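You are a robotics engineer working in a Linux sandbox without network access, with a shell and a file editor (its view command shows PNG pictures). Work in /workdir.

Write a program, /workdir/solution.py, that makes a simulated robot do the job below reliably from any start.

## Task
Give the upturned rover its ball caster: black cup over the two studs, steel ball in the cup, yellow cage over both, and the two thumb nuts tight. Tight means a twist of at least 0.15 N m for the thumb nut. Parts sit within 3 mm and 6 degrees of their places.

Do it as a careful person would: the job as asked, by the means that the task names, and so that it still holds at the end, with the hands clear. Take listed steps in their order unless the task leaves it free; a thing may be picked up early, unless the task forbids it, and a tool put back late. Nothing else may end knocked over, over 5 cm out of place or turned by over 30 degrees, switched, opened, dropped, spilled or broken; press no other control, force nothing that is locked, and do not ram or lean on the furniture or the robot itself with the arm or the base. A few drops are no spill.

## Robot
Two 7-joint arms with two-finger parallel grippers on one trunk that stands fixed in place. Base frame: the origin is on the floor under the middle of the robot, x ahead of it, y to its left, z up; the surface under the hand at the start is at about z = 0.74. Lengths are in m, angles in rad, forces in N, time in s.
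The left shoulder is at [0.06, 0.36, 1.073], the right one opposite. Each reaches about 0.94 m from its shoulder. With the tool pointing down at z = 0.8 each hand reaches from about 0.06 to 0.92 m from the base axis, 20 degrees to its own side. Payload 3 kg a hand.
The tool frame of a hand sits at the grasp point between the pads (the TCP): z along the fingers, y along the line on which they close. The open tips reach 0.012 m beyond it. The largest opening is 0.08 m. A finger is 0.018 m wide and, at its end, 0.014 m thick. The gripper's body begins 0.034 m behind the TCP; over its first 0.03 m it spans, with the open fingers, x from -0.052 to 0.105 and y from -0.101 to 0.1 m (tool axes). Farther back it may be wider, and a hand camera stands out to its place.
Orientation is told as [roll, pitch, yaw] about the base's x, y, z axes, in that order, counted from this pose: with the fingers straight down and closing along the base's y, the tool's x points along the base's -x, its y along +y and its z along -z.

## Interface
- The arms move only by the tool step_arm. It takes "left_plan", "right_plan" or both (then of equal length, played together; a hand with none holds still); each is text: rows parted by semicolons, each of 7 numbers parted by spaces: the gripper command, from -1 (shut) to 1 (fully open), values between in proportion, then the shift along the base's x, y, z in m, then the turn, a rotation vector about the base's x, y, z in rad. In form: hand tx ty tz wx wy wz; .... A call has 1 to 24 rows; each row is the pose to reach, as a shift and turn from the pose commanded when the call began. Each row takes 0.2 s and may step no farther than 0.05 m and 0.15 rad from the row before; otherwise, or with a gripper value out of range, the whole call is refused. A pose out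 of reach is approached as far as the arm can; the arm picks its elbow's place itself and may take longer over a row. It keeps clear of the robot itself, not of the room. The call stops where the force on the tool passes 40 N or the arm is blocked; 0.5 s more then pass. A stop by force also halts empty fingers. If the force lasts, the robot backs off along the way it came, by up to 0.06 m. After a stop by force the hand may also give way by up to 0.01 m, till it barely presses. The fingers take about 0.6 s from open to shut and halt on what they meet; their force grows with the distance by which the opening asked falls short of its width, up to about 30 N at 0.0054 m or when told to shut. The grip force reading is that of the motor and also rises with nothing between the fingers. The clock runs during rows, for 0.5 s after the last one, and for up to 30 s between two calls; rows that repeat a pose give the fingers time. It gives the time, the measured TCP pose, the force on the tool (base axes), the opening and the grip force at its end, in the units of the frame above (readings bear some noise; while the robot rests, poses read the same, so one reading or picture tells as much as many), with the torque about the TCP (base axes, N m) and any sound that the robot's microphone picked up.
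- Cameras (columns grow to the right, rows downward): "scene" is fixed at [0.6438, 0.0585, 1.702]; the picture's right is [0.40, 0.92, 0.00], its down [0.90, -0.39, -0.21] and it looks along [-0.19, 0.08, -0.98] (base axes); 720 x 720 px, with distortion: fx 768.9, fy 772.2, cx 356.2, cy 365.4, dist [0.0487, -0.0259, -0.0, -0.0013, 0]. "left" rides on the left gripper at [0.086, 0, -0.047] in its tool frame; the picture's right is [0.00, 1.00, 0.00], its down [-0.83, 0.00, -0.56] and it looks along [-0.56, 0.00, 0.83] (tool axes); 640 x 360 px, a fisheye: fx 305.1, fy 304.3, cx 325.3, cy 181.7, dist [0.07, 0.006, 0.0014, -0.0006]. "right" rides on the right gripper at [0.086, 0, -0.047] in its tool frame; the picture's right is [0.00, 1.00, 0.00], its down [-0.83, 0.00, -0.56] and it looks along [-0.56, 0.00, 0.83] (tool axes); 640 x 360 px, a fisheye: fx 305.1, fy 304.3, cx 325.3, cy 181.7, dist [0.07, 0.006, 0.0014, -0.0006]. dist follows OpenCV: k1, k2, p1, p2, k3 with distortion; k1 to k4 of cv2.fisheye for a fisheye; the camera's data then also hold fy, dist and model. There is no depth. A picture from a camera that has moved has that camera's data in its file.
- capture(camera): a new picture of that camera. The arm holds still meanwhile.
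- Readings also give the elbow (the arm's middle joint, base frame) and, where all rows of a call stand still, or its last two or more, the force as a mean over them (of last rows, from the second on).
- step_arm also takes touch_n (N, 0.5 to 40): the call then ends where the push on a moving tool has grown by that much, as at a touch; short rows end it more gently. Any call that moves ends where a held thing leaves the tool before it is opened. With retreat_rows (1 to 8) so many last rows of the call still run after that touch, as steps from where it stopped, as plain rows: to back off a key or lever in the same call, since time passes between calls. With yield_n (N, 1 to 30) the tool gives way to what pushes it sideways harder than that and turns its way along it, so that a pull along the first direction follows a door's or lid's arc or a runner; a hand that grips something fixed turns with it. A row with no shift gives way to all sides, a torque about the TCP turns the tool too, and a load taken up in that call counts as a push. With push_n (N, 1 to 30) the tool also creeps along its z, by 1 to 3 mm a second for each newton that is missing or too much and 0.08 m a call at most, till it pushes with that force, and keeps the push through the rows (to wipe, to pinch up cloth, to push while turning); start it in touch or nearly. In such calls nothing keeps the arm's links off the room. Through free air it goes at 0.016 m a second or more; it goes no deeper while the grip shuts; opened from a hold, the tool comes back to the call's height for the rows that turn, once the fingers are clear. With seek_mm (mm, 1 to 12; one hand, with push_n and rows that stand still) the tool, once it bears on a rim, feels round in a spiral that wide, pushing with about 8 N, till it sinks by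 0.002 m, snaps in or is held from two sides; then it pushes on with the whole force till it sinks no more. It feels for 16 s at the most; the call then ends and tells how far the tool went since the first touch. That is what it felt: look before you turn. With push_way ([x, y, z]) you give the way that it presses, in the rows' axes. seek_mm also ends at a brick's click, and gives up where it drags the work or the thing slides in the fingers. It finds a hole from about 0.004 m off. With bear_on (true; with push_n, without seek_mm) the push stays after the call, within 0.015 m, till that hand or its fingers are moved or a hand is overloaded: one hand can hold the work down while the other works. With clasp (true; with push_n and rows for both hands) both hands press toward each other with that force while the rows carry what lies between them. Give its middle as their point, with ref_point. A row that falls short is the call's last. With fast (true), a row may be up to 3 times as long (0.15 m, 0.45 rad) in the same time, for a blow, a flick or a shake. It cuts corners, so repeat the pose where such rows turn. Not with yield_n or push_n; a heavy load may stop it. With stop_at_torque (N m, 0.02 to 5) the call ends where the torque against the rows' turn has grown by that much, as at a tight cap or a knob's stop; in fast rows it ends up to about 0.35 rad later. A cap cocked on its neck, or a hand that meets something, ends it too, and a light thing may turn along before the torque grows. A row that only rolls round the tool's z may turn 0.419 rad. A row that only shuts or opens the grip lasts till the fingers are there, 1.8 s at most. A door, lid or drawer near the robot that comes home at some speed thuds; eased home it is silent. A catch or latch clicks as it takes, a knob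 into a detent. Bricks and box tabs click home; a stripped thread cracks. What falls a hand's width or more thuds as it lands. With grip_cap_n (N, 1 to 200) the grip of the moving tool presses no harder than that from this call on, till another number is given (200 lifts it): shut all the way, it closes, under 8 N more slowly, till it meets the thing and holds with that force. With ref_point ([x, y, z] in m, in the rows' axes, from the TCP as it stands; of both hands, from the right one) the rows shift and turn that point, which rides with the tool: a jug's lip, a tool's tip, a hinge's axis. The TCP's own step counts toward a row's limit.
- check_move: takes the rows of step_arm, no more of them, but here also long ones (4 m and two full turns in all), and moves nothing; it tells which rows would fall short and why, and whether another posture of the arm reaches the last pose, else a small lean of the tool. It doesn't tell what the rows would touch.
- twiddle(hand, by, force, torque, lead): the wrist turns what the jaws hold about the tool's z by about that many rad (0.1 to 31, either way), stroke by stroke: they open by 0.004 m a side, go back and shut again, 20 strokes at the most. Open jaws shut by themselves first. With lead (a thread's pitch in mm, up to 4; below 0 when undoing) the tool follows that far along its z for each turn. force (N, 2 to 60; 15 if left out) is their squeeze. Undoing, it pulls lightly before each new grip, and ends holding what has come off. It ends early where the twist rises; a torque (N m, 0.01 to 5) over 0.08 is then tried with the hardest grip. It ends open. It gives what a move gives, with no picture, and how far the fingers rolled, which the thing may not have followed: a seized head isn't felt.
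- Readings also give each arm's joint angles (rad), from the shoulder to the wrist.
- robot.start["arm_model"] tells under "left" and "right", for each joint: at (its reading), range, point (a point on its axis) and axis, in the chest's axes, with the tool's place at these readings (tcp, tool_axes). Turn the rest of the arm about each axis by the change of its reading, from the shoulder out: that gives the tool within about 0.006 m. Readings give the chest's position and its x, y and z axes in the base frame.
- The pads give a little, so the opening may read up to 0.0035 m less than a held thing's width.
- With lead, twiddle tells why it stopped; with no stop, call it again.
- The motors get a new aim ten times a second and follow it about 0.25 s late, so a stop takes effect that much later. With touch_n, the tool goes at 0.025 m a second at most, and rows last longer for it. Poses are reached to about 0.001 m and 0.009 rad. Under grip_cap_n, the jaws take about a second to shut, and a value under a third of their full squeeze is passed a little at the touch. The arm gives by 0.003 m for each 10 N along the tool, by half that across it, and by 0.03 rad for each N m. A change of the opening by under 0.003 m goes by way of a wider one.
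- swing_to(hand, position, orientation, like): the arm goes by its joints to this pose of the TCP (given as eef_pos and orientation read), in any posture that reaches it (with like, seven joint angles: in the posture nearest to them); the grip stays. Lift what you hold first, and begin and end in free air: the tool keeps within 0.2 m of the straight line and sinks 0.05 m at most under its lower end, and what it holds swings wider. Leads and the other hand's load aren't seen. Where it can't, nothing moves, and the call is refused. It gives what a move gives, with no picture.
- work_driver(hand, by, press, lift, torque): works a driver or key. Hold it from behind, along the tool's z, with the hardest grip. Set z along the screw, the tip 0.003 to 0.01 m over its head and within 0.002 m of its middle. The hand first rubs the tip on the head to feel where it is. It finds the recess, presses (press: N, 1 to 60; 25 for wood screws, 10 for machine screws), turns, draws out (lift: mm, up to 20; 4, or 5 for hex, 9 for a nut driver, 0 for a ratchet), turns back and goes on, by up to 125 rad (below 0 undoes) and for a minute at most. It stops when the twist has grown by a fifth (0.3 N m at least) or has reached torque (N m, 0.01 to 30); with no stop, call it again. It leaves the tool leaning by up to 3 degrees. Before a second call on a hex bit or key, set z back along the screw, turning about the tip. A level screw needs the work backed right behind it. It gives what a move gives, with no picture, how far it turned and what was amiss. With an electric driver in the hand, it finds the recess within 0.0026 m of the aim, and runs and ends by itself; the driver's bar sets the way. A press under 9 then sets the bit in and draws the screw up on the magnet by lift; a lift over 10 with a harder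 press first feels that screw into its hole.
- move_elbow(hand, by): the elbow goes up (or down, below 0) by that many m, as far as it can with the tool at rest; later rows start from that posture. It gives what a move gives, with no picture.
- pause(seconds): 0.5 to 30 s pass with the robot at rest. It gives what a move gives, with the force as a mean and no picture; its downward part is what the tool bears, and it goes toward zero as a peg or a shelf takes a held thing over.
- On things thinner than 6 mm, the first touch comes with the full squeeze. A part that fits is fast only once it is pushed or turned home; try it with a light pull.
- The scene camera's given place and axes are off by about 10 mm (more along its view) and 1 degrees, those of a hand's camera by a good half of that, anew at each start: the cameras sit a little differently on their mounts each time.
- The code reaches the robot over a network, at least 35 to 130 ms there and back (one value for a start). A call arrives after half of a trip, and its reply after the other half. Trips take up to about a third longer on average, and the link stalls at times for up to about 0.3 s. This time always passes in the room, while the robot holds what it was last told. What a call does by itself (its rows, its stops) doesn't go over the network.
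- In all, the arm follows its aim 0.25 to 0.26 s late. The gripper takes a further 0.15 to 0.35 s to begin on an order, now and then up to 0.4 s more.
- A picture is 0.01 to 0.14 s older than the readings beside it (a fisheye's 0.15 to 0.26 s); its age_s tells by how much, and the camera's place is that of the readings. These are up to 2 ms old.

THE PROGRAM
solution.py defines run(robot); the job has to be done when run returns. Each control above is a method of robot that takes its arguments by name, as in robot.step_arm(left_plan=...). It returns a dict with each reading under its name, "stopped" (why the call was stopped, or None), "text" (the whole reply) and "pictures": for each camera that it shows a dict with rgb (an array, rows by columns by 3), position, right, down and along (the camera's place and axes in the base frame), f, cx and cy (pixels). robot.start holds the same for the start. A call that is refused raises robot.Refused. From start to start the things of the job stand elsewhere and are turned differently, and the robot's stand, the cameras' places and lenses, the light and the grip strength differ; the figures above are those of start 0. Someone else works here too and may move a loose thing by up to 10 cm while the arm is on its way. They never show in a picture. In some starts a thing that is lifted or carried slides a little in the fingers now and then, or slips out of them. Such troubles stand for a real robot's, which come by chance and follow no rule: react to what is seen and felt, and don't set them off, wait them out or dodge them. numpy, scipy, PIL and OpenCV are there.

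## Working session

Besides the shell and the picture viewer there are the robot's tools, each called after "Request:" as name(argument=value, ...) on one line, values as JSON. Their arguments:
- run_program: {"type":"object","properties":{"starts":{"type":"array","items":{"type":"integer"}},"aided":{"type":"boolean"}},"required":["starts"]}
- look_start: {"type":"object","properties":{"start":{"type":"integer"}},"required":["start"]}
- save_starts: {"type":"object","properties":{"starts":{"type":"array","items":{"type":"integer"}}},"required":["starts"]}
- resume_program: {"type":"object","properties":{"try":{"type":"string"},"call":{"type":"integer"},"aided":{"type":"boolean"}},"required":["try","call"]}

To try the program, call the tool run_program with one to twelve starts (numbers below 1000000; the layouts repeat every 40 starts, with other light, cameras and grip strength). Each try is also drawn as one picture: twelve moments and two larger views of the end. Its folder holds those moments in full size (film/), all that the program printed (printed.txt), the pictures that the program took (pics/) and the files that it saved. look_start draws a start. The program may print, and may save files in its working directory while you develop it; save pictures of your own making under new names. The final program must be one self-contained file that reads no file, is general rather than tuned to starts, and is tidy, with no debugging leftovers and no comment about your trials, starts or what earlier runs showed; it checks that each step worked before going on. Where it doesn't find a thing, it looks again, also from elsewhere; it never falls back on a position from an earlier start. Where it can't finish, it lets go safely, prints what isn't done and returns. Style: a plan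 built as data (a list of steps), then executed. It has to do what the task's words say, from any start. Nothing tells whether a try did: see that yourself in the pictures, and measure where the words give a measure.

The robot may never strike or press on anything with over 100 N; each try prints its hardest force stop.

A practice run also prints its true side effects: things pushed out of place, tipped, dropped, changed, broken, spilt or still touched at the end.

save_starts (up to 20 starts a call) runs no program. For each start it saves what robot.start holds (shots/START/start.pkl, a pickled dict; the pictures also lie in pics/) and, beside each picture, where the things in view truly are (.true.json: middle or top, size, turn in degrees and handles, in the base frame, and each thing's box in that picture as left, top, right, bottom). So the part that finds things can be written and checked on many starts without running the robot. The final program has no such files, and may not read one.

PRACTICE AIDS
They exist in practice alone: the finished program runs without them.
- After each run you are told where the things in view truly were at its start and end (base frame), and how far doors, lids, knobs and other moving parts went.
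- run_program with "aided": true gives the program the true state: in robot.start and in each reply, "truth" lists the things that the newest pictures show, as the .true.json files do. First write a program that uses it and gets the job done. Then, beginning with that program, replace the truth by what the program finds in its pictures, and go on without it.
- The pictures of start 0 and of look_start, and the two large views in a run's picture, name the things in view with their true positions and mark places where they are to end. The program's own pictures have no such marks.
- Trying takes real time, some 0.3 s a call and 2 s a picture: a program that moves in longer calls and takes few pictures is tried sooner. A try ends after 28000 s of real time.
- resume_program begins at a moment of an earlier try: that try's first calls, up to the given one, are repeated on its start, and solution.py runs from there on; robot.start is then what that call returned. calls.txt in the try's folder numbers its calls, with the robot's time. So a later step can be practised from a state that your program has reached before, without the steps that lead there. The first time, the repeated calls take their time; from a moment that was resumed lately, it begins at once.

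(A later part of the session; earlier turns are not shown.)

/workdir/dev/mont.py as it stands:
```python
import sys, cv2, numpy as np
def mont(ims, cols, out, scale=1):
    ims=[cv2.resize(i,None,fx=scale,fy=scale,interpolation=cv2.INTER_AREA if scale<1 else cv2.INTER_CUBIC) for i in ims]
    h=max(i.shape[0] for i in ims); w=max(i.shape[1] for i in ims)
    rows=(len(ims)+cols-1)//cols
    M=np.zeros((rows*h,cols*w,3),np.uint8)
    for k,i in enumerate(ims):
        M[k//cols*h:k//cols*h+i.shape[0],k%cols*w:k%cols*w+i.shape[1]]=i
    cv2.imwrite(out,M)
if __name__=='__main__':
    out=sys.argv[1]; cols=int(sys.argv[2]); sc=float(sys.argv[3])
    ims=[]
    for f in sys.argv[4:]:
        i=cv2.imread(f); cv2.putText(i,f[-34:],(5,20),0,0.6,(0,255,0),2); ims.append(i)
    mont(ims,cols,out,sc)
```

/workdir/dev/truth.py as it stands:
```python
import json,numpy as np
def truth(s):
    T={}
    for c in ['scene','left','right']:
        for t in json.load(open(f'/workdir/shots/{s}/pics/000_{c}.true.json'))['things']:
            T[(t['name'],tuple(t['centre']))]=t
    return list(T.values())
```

```bash
cd /workdir; for s in 40 45; do python3 dev/mont.py dev/m$s.png 2 1 runs/011_start$s/pics/003_left.png runs/011_start$s/pics/004_right.png runs/011_start$s/pics/008_right.png runs/011_start$s/pics/012_left.png; done; mv dev/m40.png dev/m1.png; mv dev/m45.png dev/m2.png
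```

```text
[ WARN:0@0.031] global loadsave.cpp:275 findDecoder imread_('runs/011_start45/pics/012_left.png'): can't open/read file: check file path/integrity
Traceback (most recent call last):
  File "/workdir/dev/mont.py", line 15, in <module>
    mont(ims,cols,out,sc)
    ~~~~^^^^^^^^^^^^^^^^^
  File "/workdir/dev/mont.py", line 3, in mont
    ims=[cv2.resize(i,None,fx=scale,fy=scale,interpolation=cv2.INTER_AREA if scale<1 else cv2.INTER_CUBIC) for i in ims]
         ~~~~~~~~~~^^^^^^^^^^^^^^^^^^^^^^^^^^^^^^^^^^^^^^^^^^^^^^^^^^^^^^^^^^^^^^^^^^^^^^^^^^^^^^^^^^^^^^^
cv2.error: OpenCV(4.12.0) /io/opencv/modules/imgproc/src/resize.cpp:4208: error: (-215:Assertion failed) !ssize.empty() in function 'resize'

mv: cannot stat 'dev/m45.png': No such file or directory
```

View /workdir/dev/m1.png

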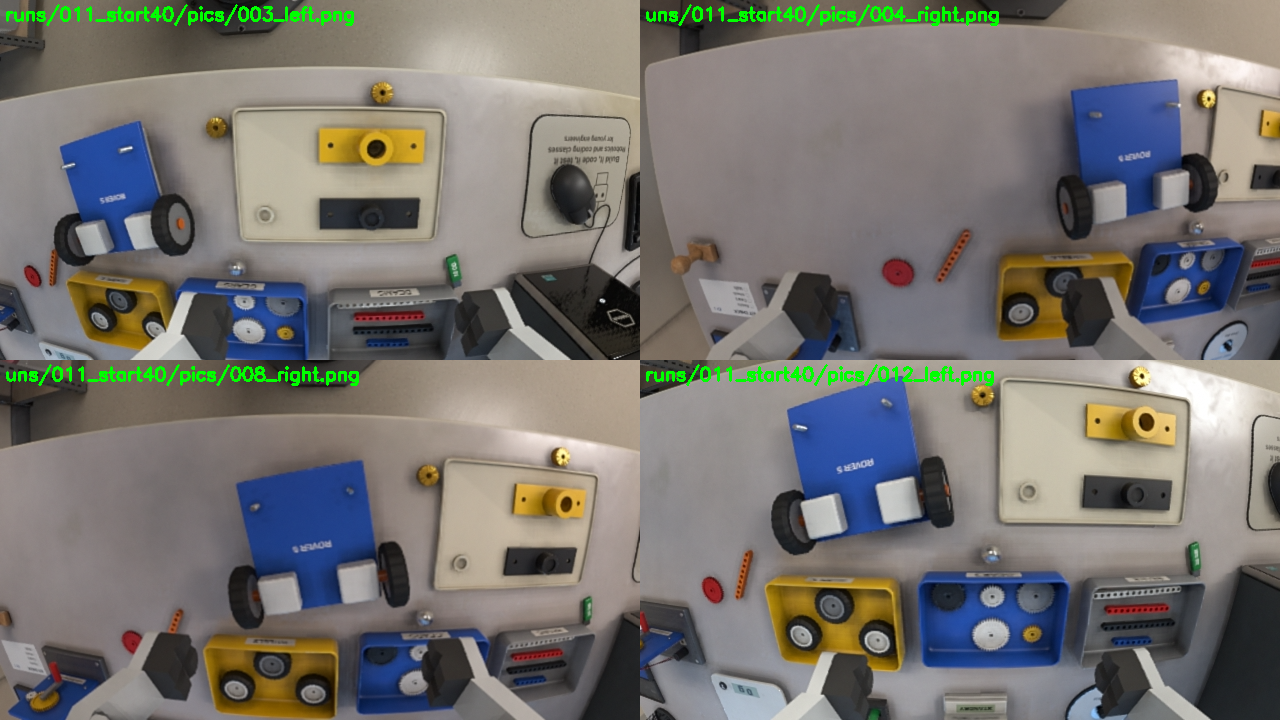

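View /workdir/dev/m2.png

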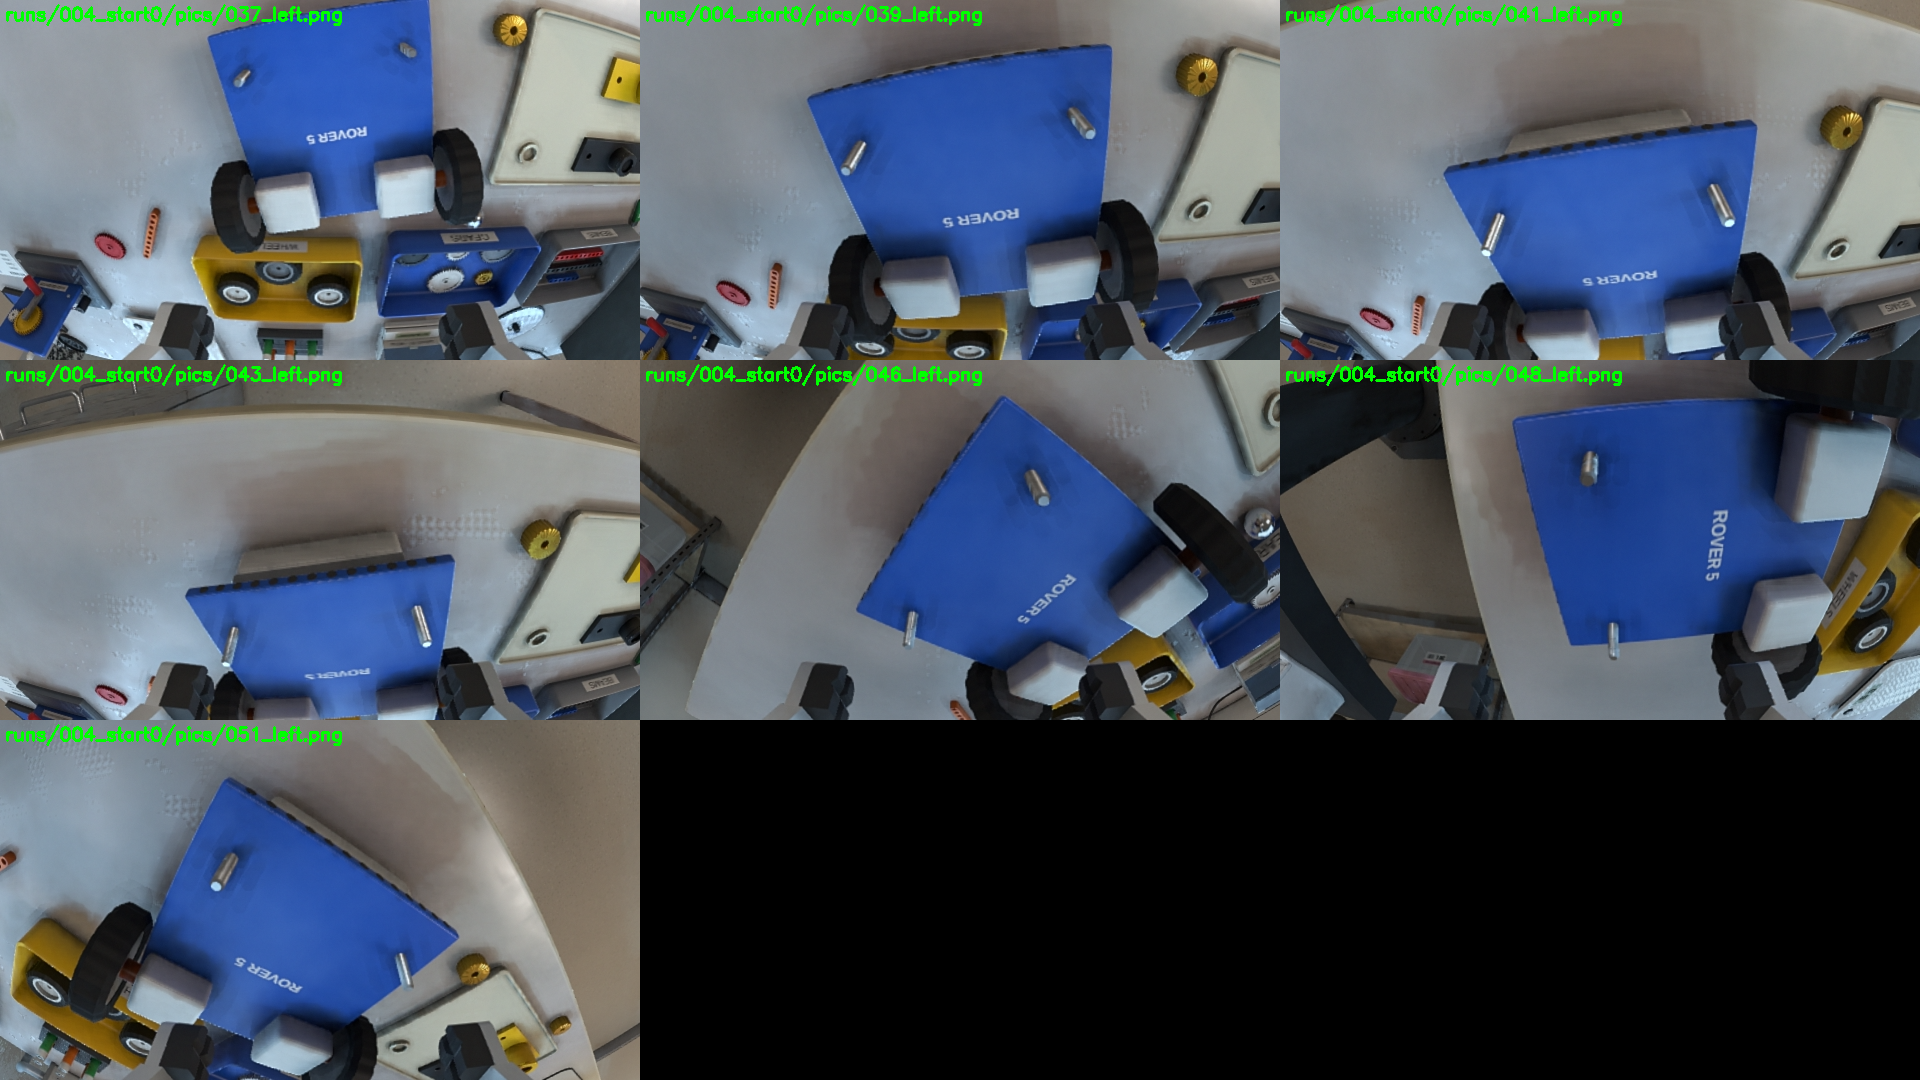

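View /workdir/runs/011_start45/pics/015_scene.png

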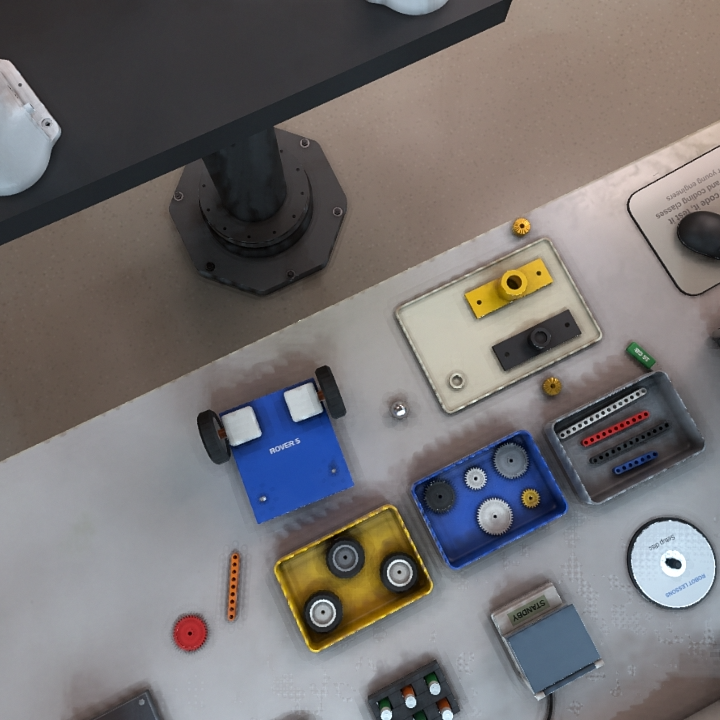

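```bash
cd /workdir; for s in 40 41 42 43 44 45 46 47 48 49 50 51; do echo $s $(ls runs/011_start$s/pics/*.png | xargs -n1 basename) $(cat runs/011_start$s/printed.txt); done; cat runs/011_start45/calls.txt | cut -c1-200
```

```text
40 000_left.png 000_right.png 000_scene.png 003_left.png 004_right.png 008_right.png 012_left.png 015_scene.png 29.603178024291992 1797969753.8228912
41 000_left.png 000_right.png 000_scene.png 003_left.png 004_right.png 008_right.png 012_left.png 015_scene.png 26.350024700164795 1797969812.220279
42 000_left.png 000_right.png 000_scene.png 003_left.png 004_right.png 008_right.png 012_left.png 015_scene.png 26.704733848571777 1797969811.1328664
43 000_left.png 000_right.png 000_scene.png 003_left.png 004_right.png 008_right.png 011_left.png 015_scene.png 23.923481464385986 1797969808.4329774
44 000_left.png 000_right.png 000_scene.png 003_left.png 004_right.png 008_right.png 011_left.png 015_scene.png 30.696492671966553 1797969755.288226
45 000_left.png 000_right.png 000_scene.png 003_left.png 004_right.png 008_right.png 011_left.png 015_scene.png 32.37404680252075 1797969756.2643468
46 000_left.png 000_right.png 000_scene.png 003_left.png 004_right.png 008_right.png 012_left.png 015_scene.png 33.1698842048645 1797969755.5259547
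47 000_left.png 000_right.png 000_scene.png 003_left.png 004_right.png 008_right.png 012_left.png 015_scene.png 24.213386058807373 1797969852.7176309
48 000_left.png 000_right.png 000_scene.png 003_left.png 004_right.png 008_right.png 012_left.png 015_scene.png 24.975486040115356 1797969856.0626416
49 000_left.png 000_right.png 000_scene.png 003_left.png 004_right.png 008_right.png 012_left.png 015_scene.png 26.987804174423218 1797969859.5109632
50 000_left.png 000_right.png 000_scene.png 003_left.png 004_right.png 008_right.png 011_left.png 015_scene.png 25.723721981048584 1797969851.0383184
51 000_left.png 000_right.png 000_scene.png 003_left.png 004_right.png 008_right.png 011_left.png 015_scene.png 25.751699447631836 1797969812.342038
1 1.6 s step_arm
2 2.7 s pause
3 2.7 s capture
4 2.8 s capture
5 4.5 s step_arm
6 5.6 s pause
7 5.6 s capture
8 9.2 s step_arm
9 10.2 s pause
10 10.2 s capture
11 13.6 s step_arm
12 14.6 s pause
13 14.7 s capture
```

```bash
cd /workdir; python3 dev/mont.py dev/m1.png 4 0.66 runs/011_start{40,41,42,43,44,45,46,47,48,49,50,51}/pics/015_scene.png
```

```text
(no output)
```

View /workdir/dev/m1.png

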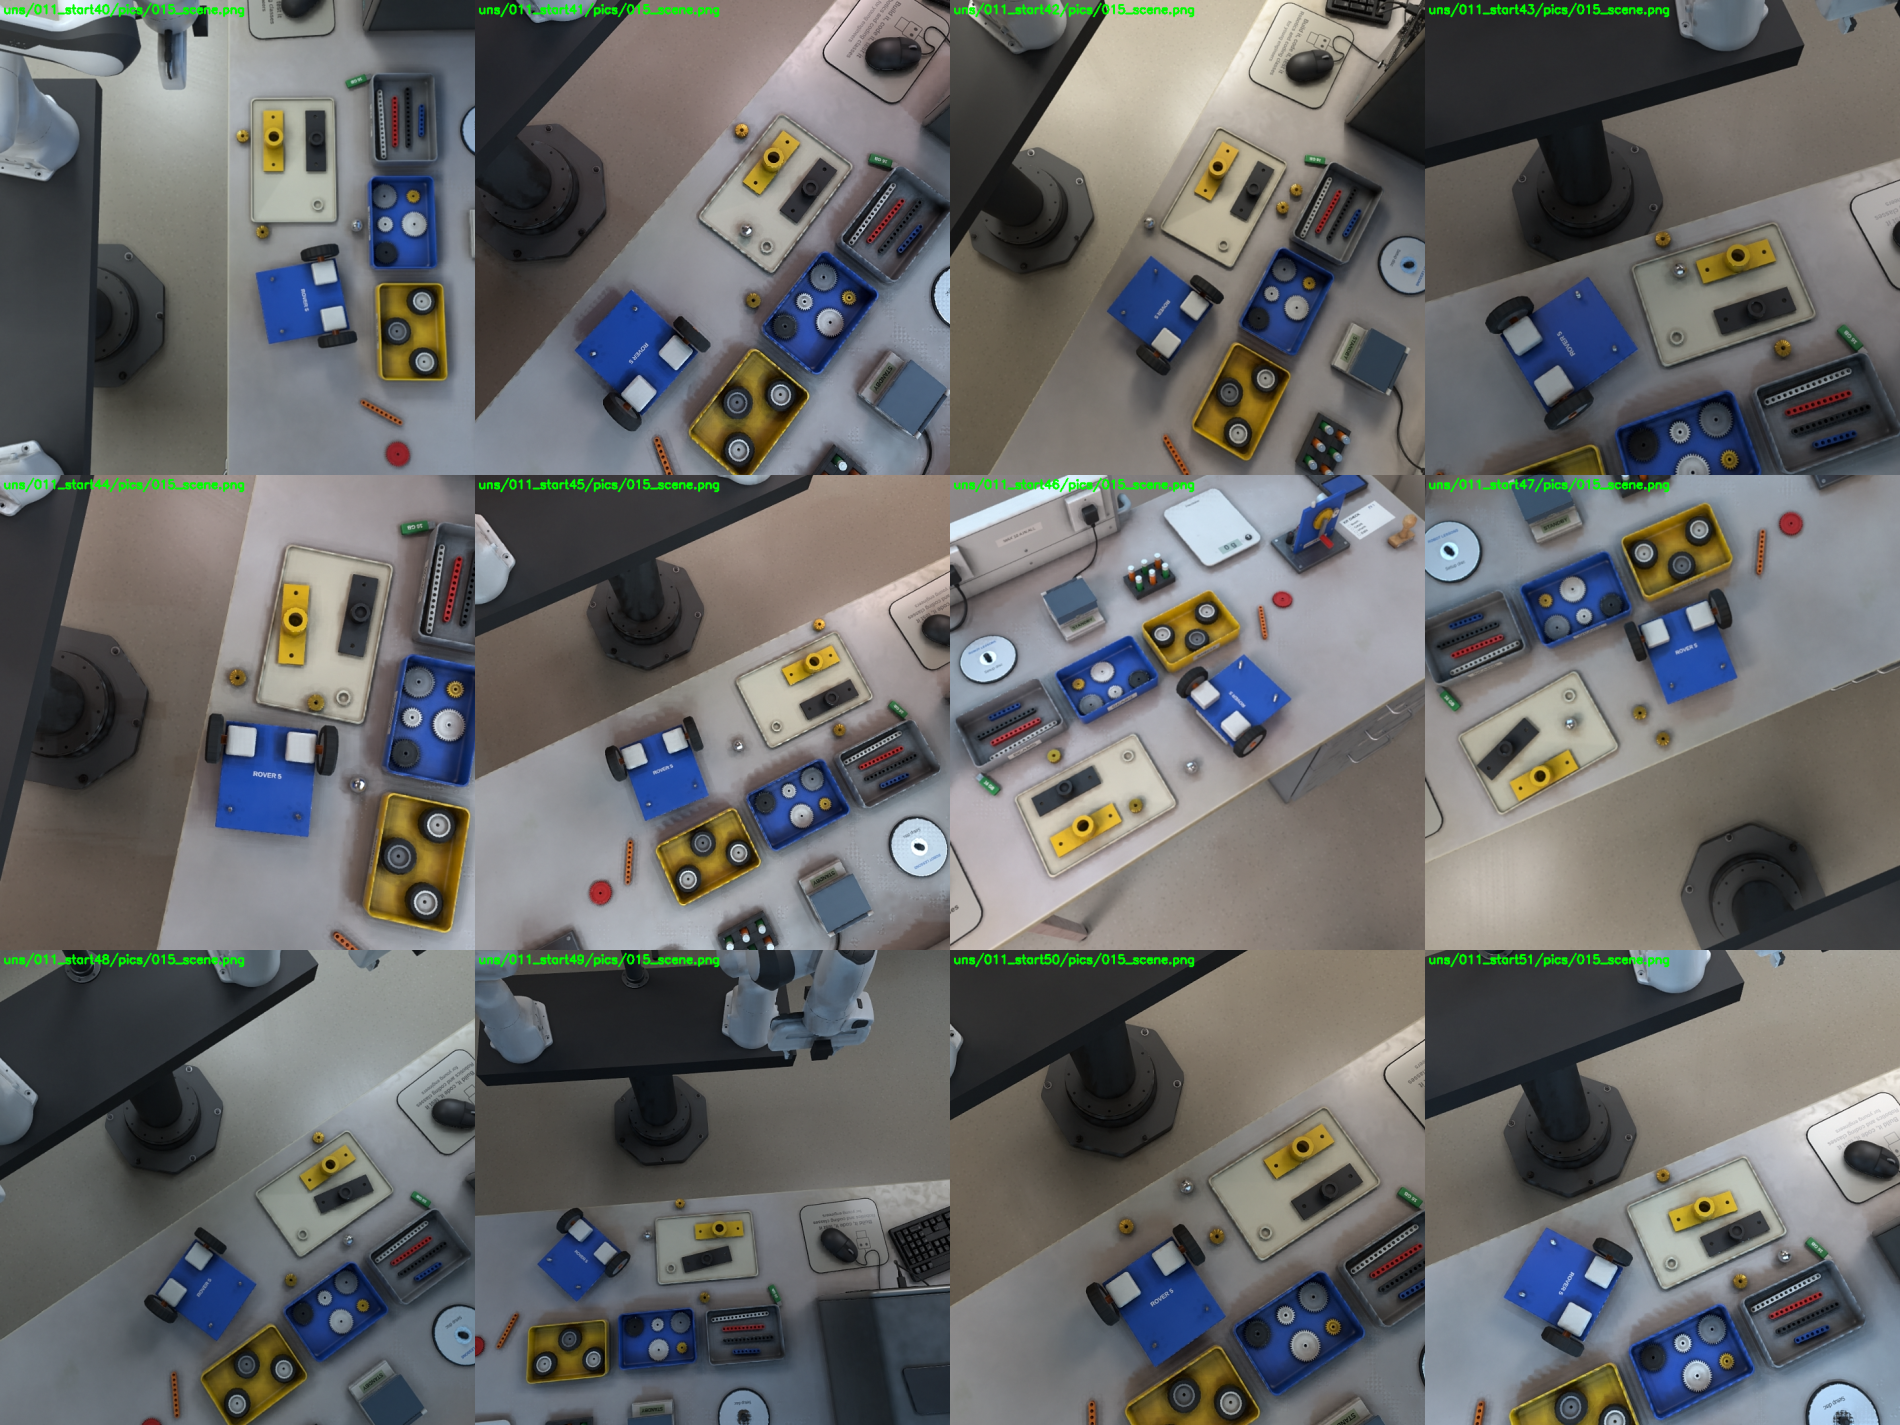

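```bash
cd /workdir; cat > dev/data.py <<'EOF'
import json,glob,cv2,numpy as np,sys
sys.path.insert(0,'/workdir/dev')
from truth import truth
from mont import mont
def load(f):
    p=json.load(open(f[:-4]+'.json')); p['rgb']=cv2.imread(f)[...,::-1].copy(); p['file']=f
    return p
def survey(s):
    return [load(f) for f in sorted(glob.glob(f'/workdir/runs/011_start{s}/pics/*.png')) if '/000_' not in f]
EOF
cat runs/011_start40/pics/003_left.json; echo; cat runs/011_start40/pics/015_scene.json; echo; python3 -c "
from dev.truth import truth
for t in truth(0): print(t)
"
cat > dev/t1.py <<'EOF'
from data import *
def proj(p,X):
    C=np.array([p['right'],p['down'],p['along']]).T; q=(X-p['position'])@C; k=p['dist']
    if len(k)==4:
        r=np.hypot(q[...,0],q[...,1]); th=np.arctan2(r,q[...,2]); s=th*(1+k[0]*th**2+k[1]*th**4+k[2]*th**6+k[3]*th**8)/r
    else:
        r2=(q[...,0]**2+q[...,1]**2)/q[...,2]**2; s=(1+k[0]*r2+k[1]*r2**2)/q[...,2]
    return np.stack([p['cx']+p['f']*s*q[...,0],p['cy']+p['fy']*s*q[...,1]],-1)
ims=[]
for s in range(40,52):
    b=[t for t in truth(s%40) if t['name']=='steel ball'][0]['centre']
    for p in survey(s):
        g=np.arange(-45,45,.75)/1000; X=np.stack([*np.meshgrid(b[0]+g,b[1]+g,indexing='ij'),np.full((120,120),b[2])],-1)
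        u=proj(p,X).astype(np.float32); ims.append(cv2.remap(p['rgb'][...,::-1],u[...,0],u[...,1],cv2.INTER_CUBIC))
mont(ims,10,'dev/m1.png',1.4)
EOF
python3 dev/t1.py
```

```text
{"position": [0.5053, 0.2994, 1.1239], "right": [-0.0012, 1.0, -0.0016], "down": [0.9698, 0.0016, 0.2437], "along": [0.2436, -0.0012, -0.9698], "f": 305.1, "cx": 325.3, "cy": 181.7, "fy": 304.3, "dist": [0.07, 0.006, 0.0014, -0.0006], "model": "fisheye", "age_s": 0.211}
{"position": [0.4969, -0.0388, 2.0577], "right": [0.9999, 0.0119, 0.0], "down": [0.0118, -0.9921, -0.1248], "along": [-0.0015, 0.1248, -0.9922], "f": 962.0, "cx": 356.2, "cy": 365.4, "fy": 966.2, "dist": [0.0487, -0.0259, -0.0, -0.0013, 0], "model": "radial", "age_s": 0.094}
{'name': 'upturned rover', 'centre': [0.606, 0.011, 0.787], 'size': [0.196, 0.172, 0.095], 'yaw': -80.0, 'tilt': 0, 'foot_top_z': [0.74, 0.835], 'box': [343, 24, 504, 182]}
{'name': 'caster cup', 'centre': [0.638, 0.35, 0.757], 'size': [0.132, 0.042, 0.024], 'yaw': -90.0, 'tilt': 0, 'foot_top_z': [0.745, 0.769], 'box': [557, 116, 621, 147]}
{'name': 'steel ball', 'centre': [0.719, 0.167, 0.753], 'size': [0.025, 0.025, 0.025], 'yaw': -4.0, 'tilt': 0, 'foot_top_z': [0.74, 0.765], 'box': [485, 163, 501, 178]}
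{'name': 'caster cage', 'centre': [0.548, 0.35, 0.763], 'size': [0.132, 0.042, 0.036], 'yaw': -90.0, 'tilt': 0, 'foot_top_z': [0.745, 0.781], 'box': [572, 61, 641, 105]}
{'name': 'thumb nut', 'centre': [0.483, 0.36, 0.746], 'size': [0.026, 0.025, 0.013], 'yaw': -106.0, 'tilt': 0, 'foot_top_z': [0.74, 0.753], 'box': [612, 32, 635, 57]}
{'name': 'thumb nut', 'centre': [0.524, 0.154, 0.746], 'size': [0.026, 0.025, 0.013], 'yaw': -86.0, 'tilt': 0, 'foot_top_z': [0.74, 0.753], 'box': [504, 36, 527, 60]}
{'name': 'caster parts board', 'centre': [0.59, 0.31, 0.745], 'size': [0.27, 0.18, 0.01], 'yaw': -90.0, 'tilt': 0, 'foot_top_z': [0.74, 0.75], 'box': [492, 27, 659, 158]}
{'name': 'model wheel', 'centre': [0.794, -0.05, 0.755], 'size': [0.056, 0.056, 0.022], 'yaw': -58.0, 'tilt': 0, 'foot_top_z': [0.744, 0.766], 'box': [342, 198, 377, 224]}
{'name': 'nine-hole beam', 'centre': [0.76, -0.21, 0.745], 'size': [0.089, 0.01, 0.01], 'yaw': -28.0, 'tilt': 0, 'foot_top_z': [0.74, 0.75], 'box': [250, 163, 274, 207]}
{'name': 'wheels tray', 'centre': [0.82, -0.05, 0.76], 'size': [0.19, 0.13, 0.04], 'yaw': -90.0, 'tilt': 0, 'foot_top_z': [0.74, 0.78], 'box': [299, 184, 422, 256]}
{'name': 'model wheel', 'centre': [0.846, -0.11, 0.755], 'size': [0.056, 0.056, 0.022], 'yaw': -62.0, 'tilt': 0, 'foot_top_z': [0.744, 0.766], 'box': [306, 216, 339, 245]}
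```

View /workdir/dev/m1.png

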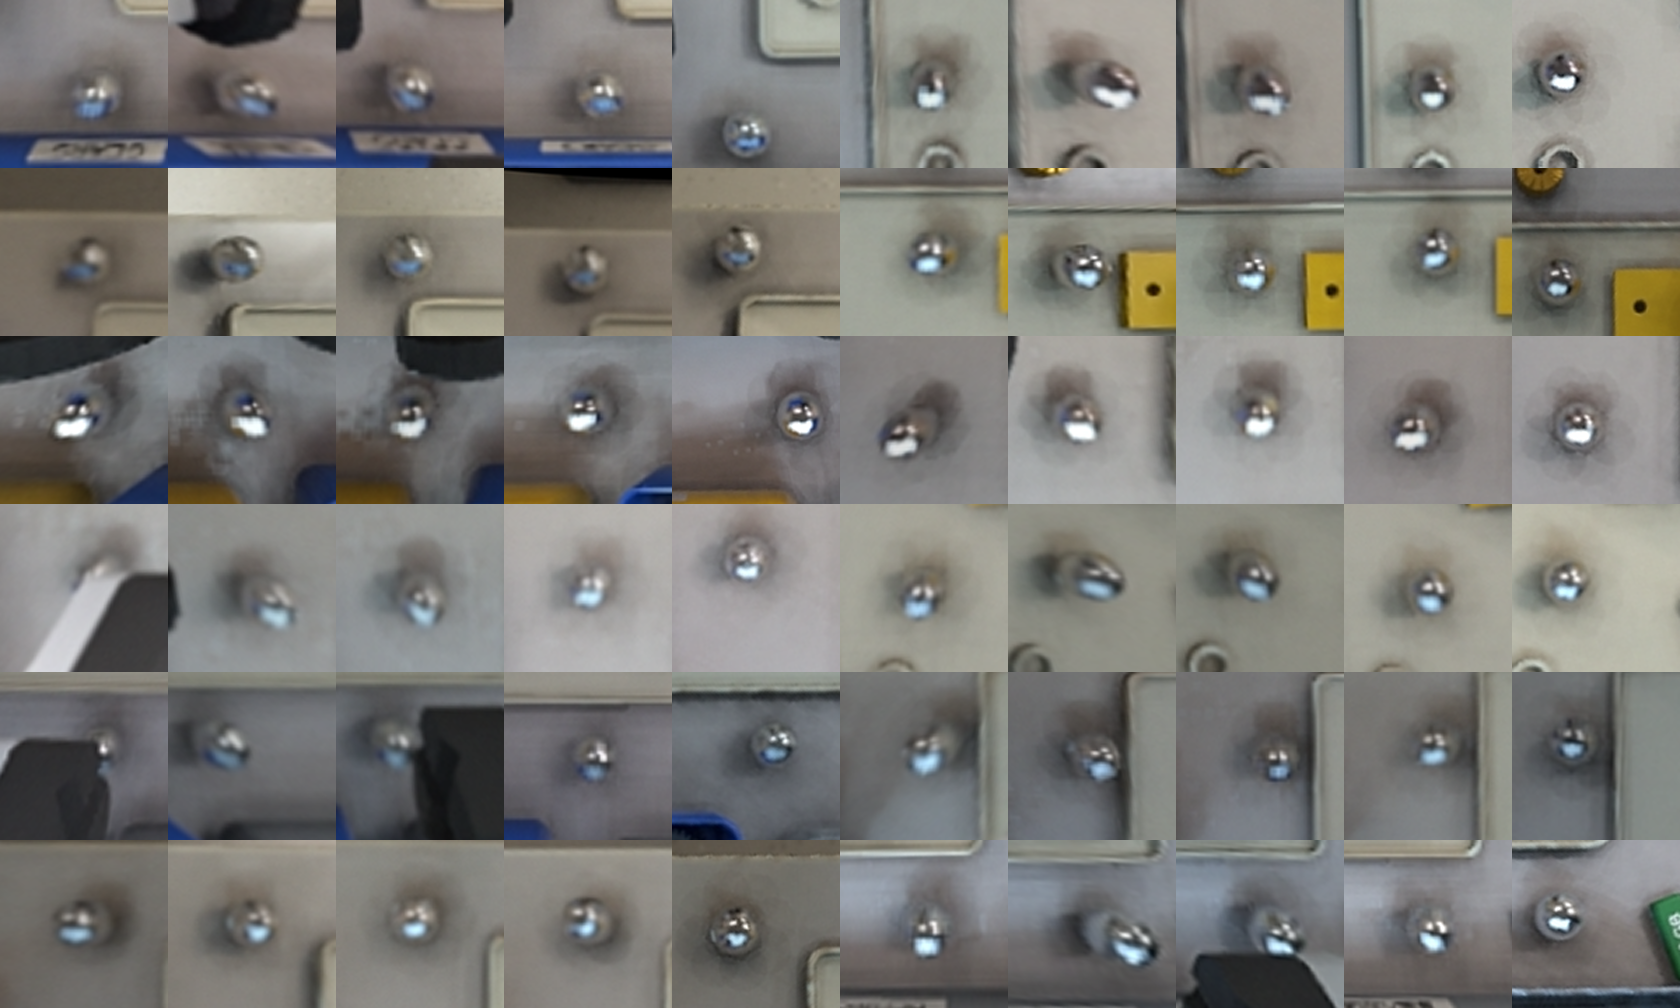

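```bash
cd /workdir; cat > dev/t2.py <<'EOF'
from data import *
import pickle
S=pickle.load(open('runs/006_start0/shots.pkl','rb'))
print([(i,s[0],np.round(s[2][0],3).tolist()) for i,s in enumerate(S)])
mont([S[i][1]['rgb'][...,::-1] for i in (5,7,8,11,13,18,21,22,24)],3,'dev/m1.png',1)
EOF
python3 dev/t2.py
```

```text
[(0, 'pre cup', [0.638, 0.349, 0.765]), (1, 'grip cup', [0.638, 0.349, 0.765]), (2, 'lifted', [0.638, 0.349, 0.88]), (3, 'over', [0.551, 0.001, 0.888]), (4, 'hover', [0.552, 0.0, 0.838]), (5, 'down', [0.552, -0.0, 0.81]), (6, 'done', [0.551, 0.001, 0.861]), (7, 'pre ball', [0.719, 0.166, 0.758]), (8, 'grip ball', [0.719, 0.166, 0.758]), (9, 'lifted', [0.718, 0.167, 0.88]), (10, 'over', [0.552, 0.0, 0.89]), (11, 'hover', [0.551, 0.0, 0.855]), (12, 'down', [0.551, -0.0, 0.827]), (13, 'done', [0.551, 0.0, 0.878]), (14, 'pre cage', [0.548, 0.349, 0.768]), (15, 'grip cage', [0.548, 0.349, 0.768]), (16, 'lifted', [0.548, 0.349, 0.88]), (17, 'over', [0.55, 0.0, 0.89]), (18, 'hover', [0.552, -0.0, 0.848]), (19, 'down', [0.552, -0.0, 0.836]), (20, 'done', [0.552, -0.0, 0.886]), (21, 'pre nut', [0.484, 0.36, 0.754]), (22, 'grip nut', [0.484, 0.36, 0.754]), (23, 'lifted', [0.484, 0.361, 0.879]), (24, 'hover', [0.56, -0.051, 0.832]), (25, 'down', [0.56, -0.051, 0.827]), (26, 'tw', [0.559, -0.051, 0.827])]
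```

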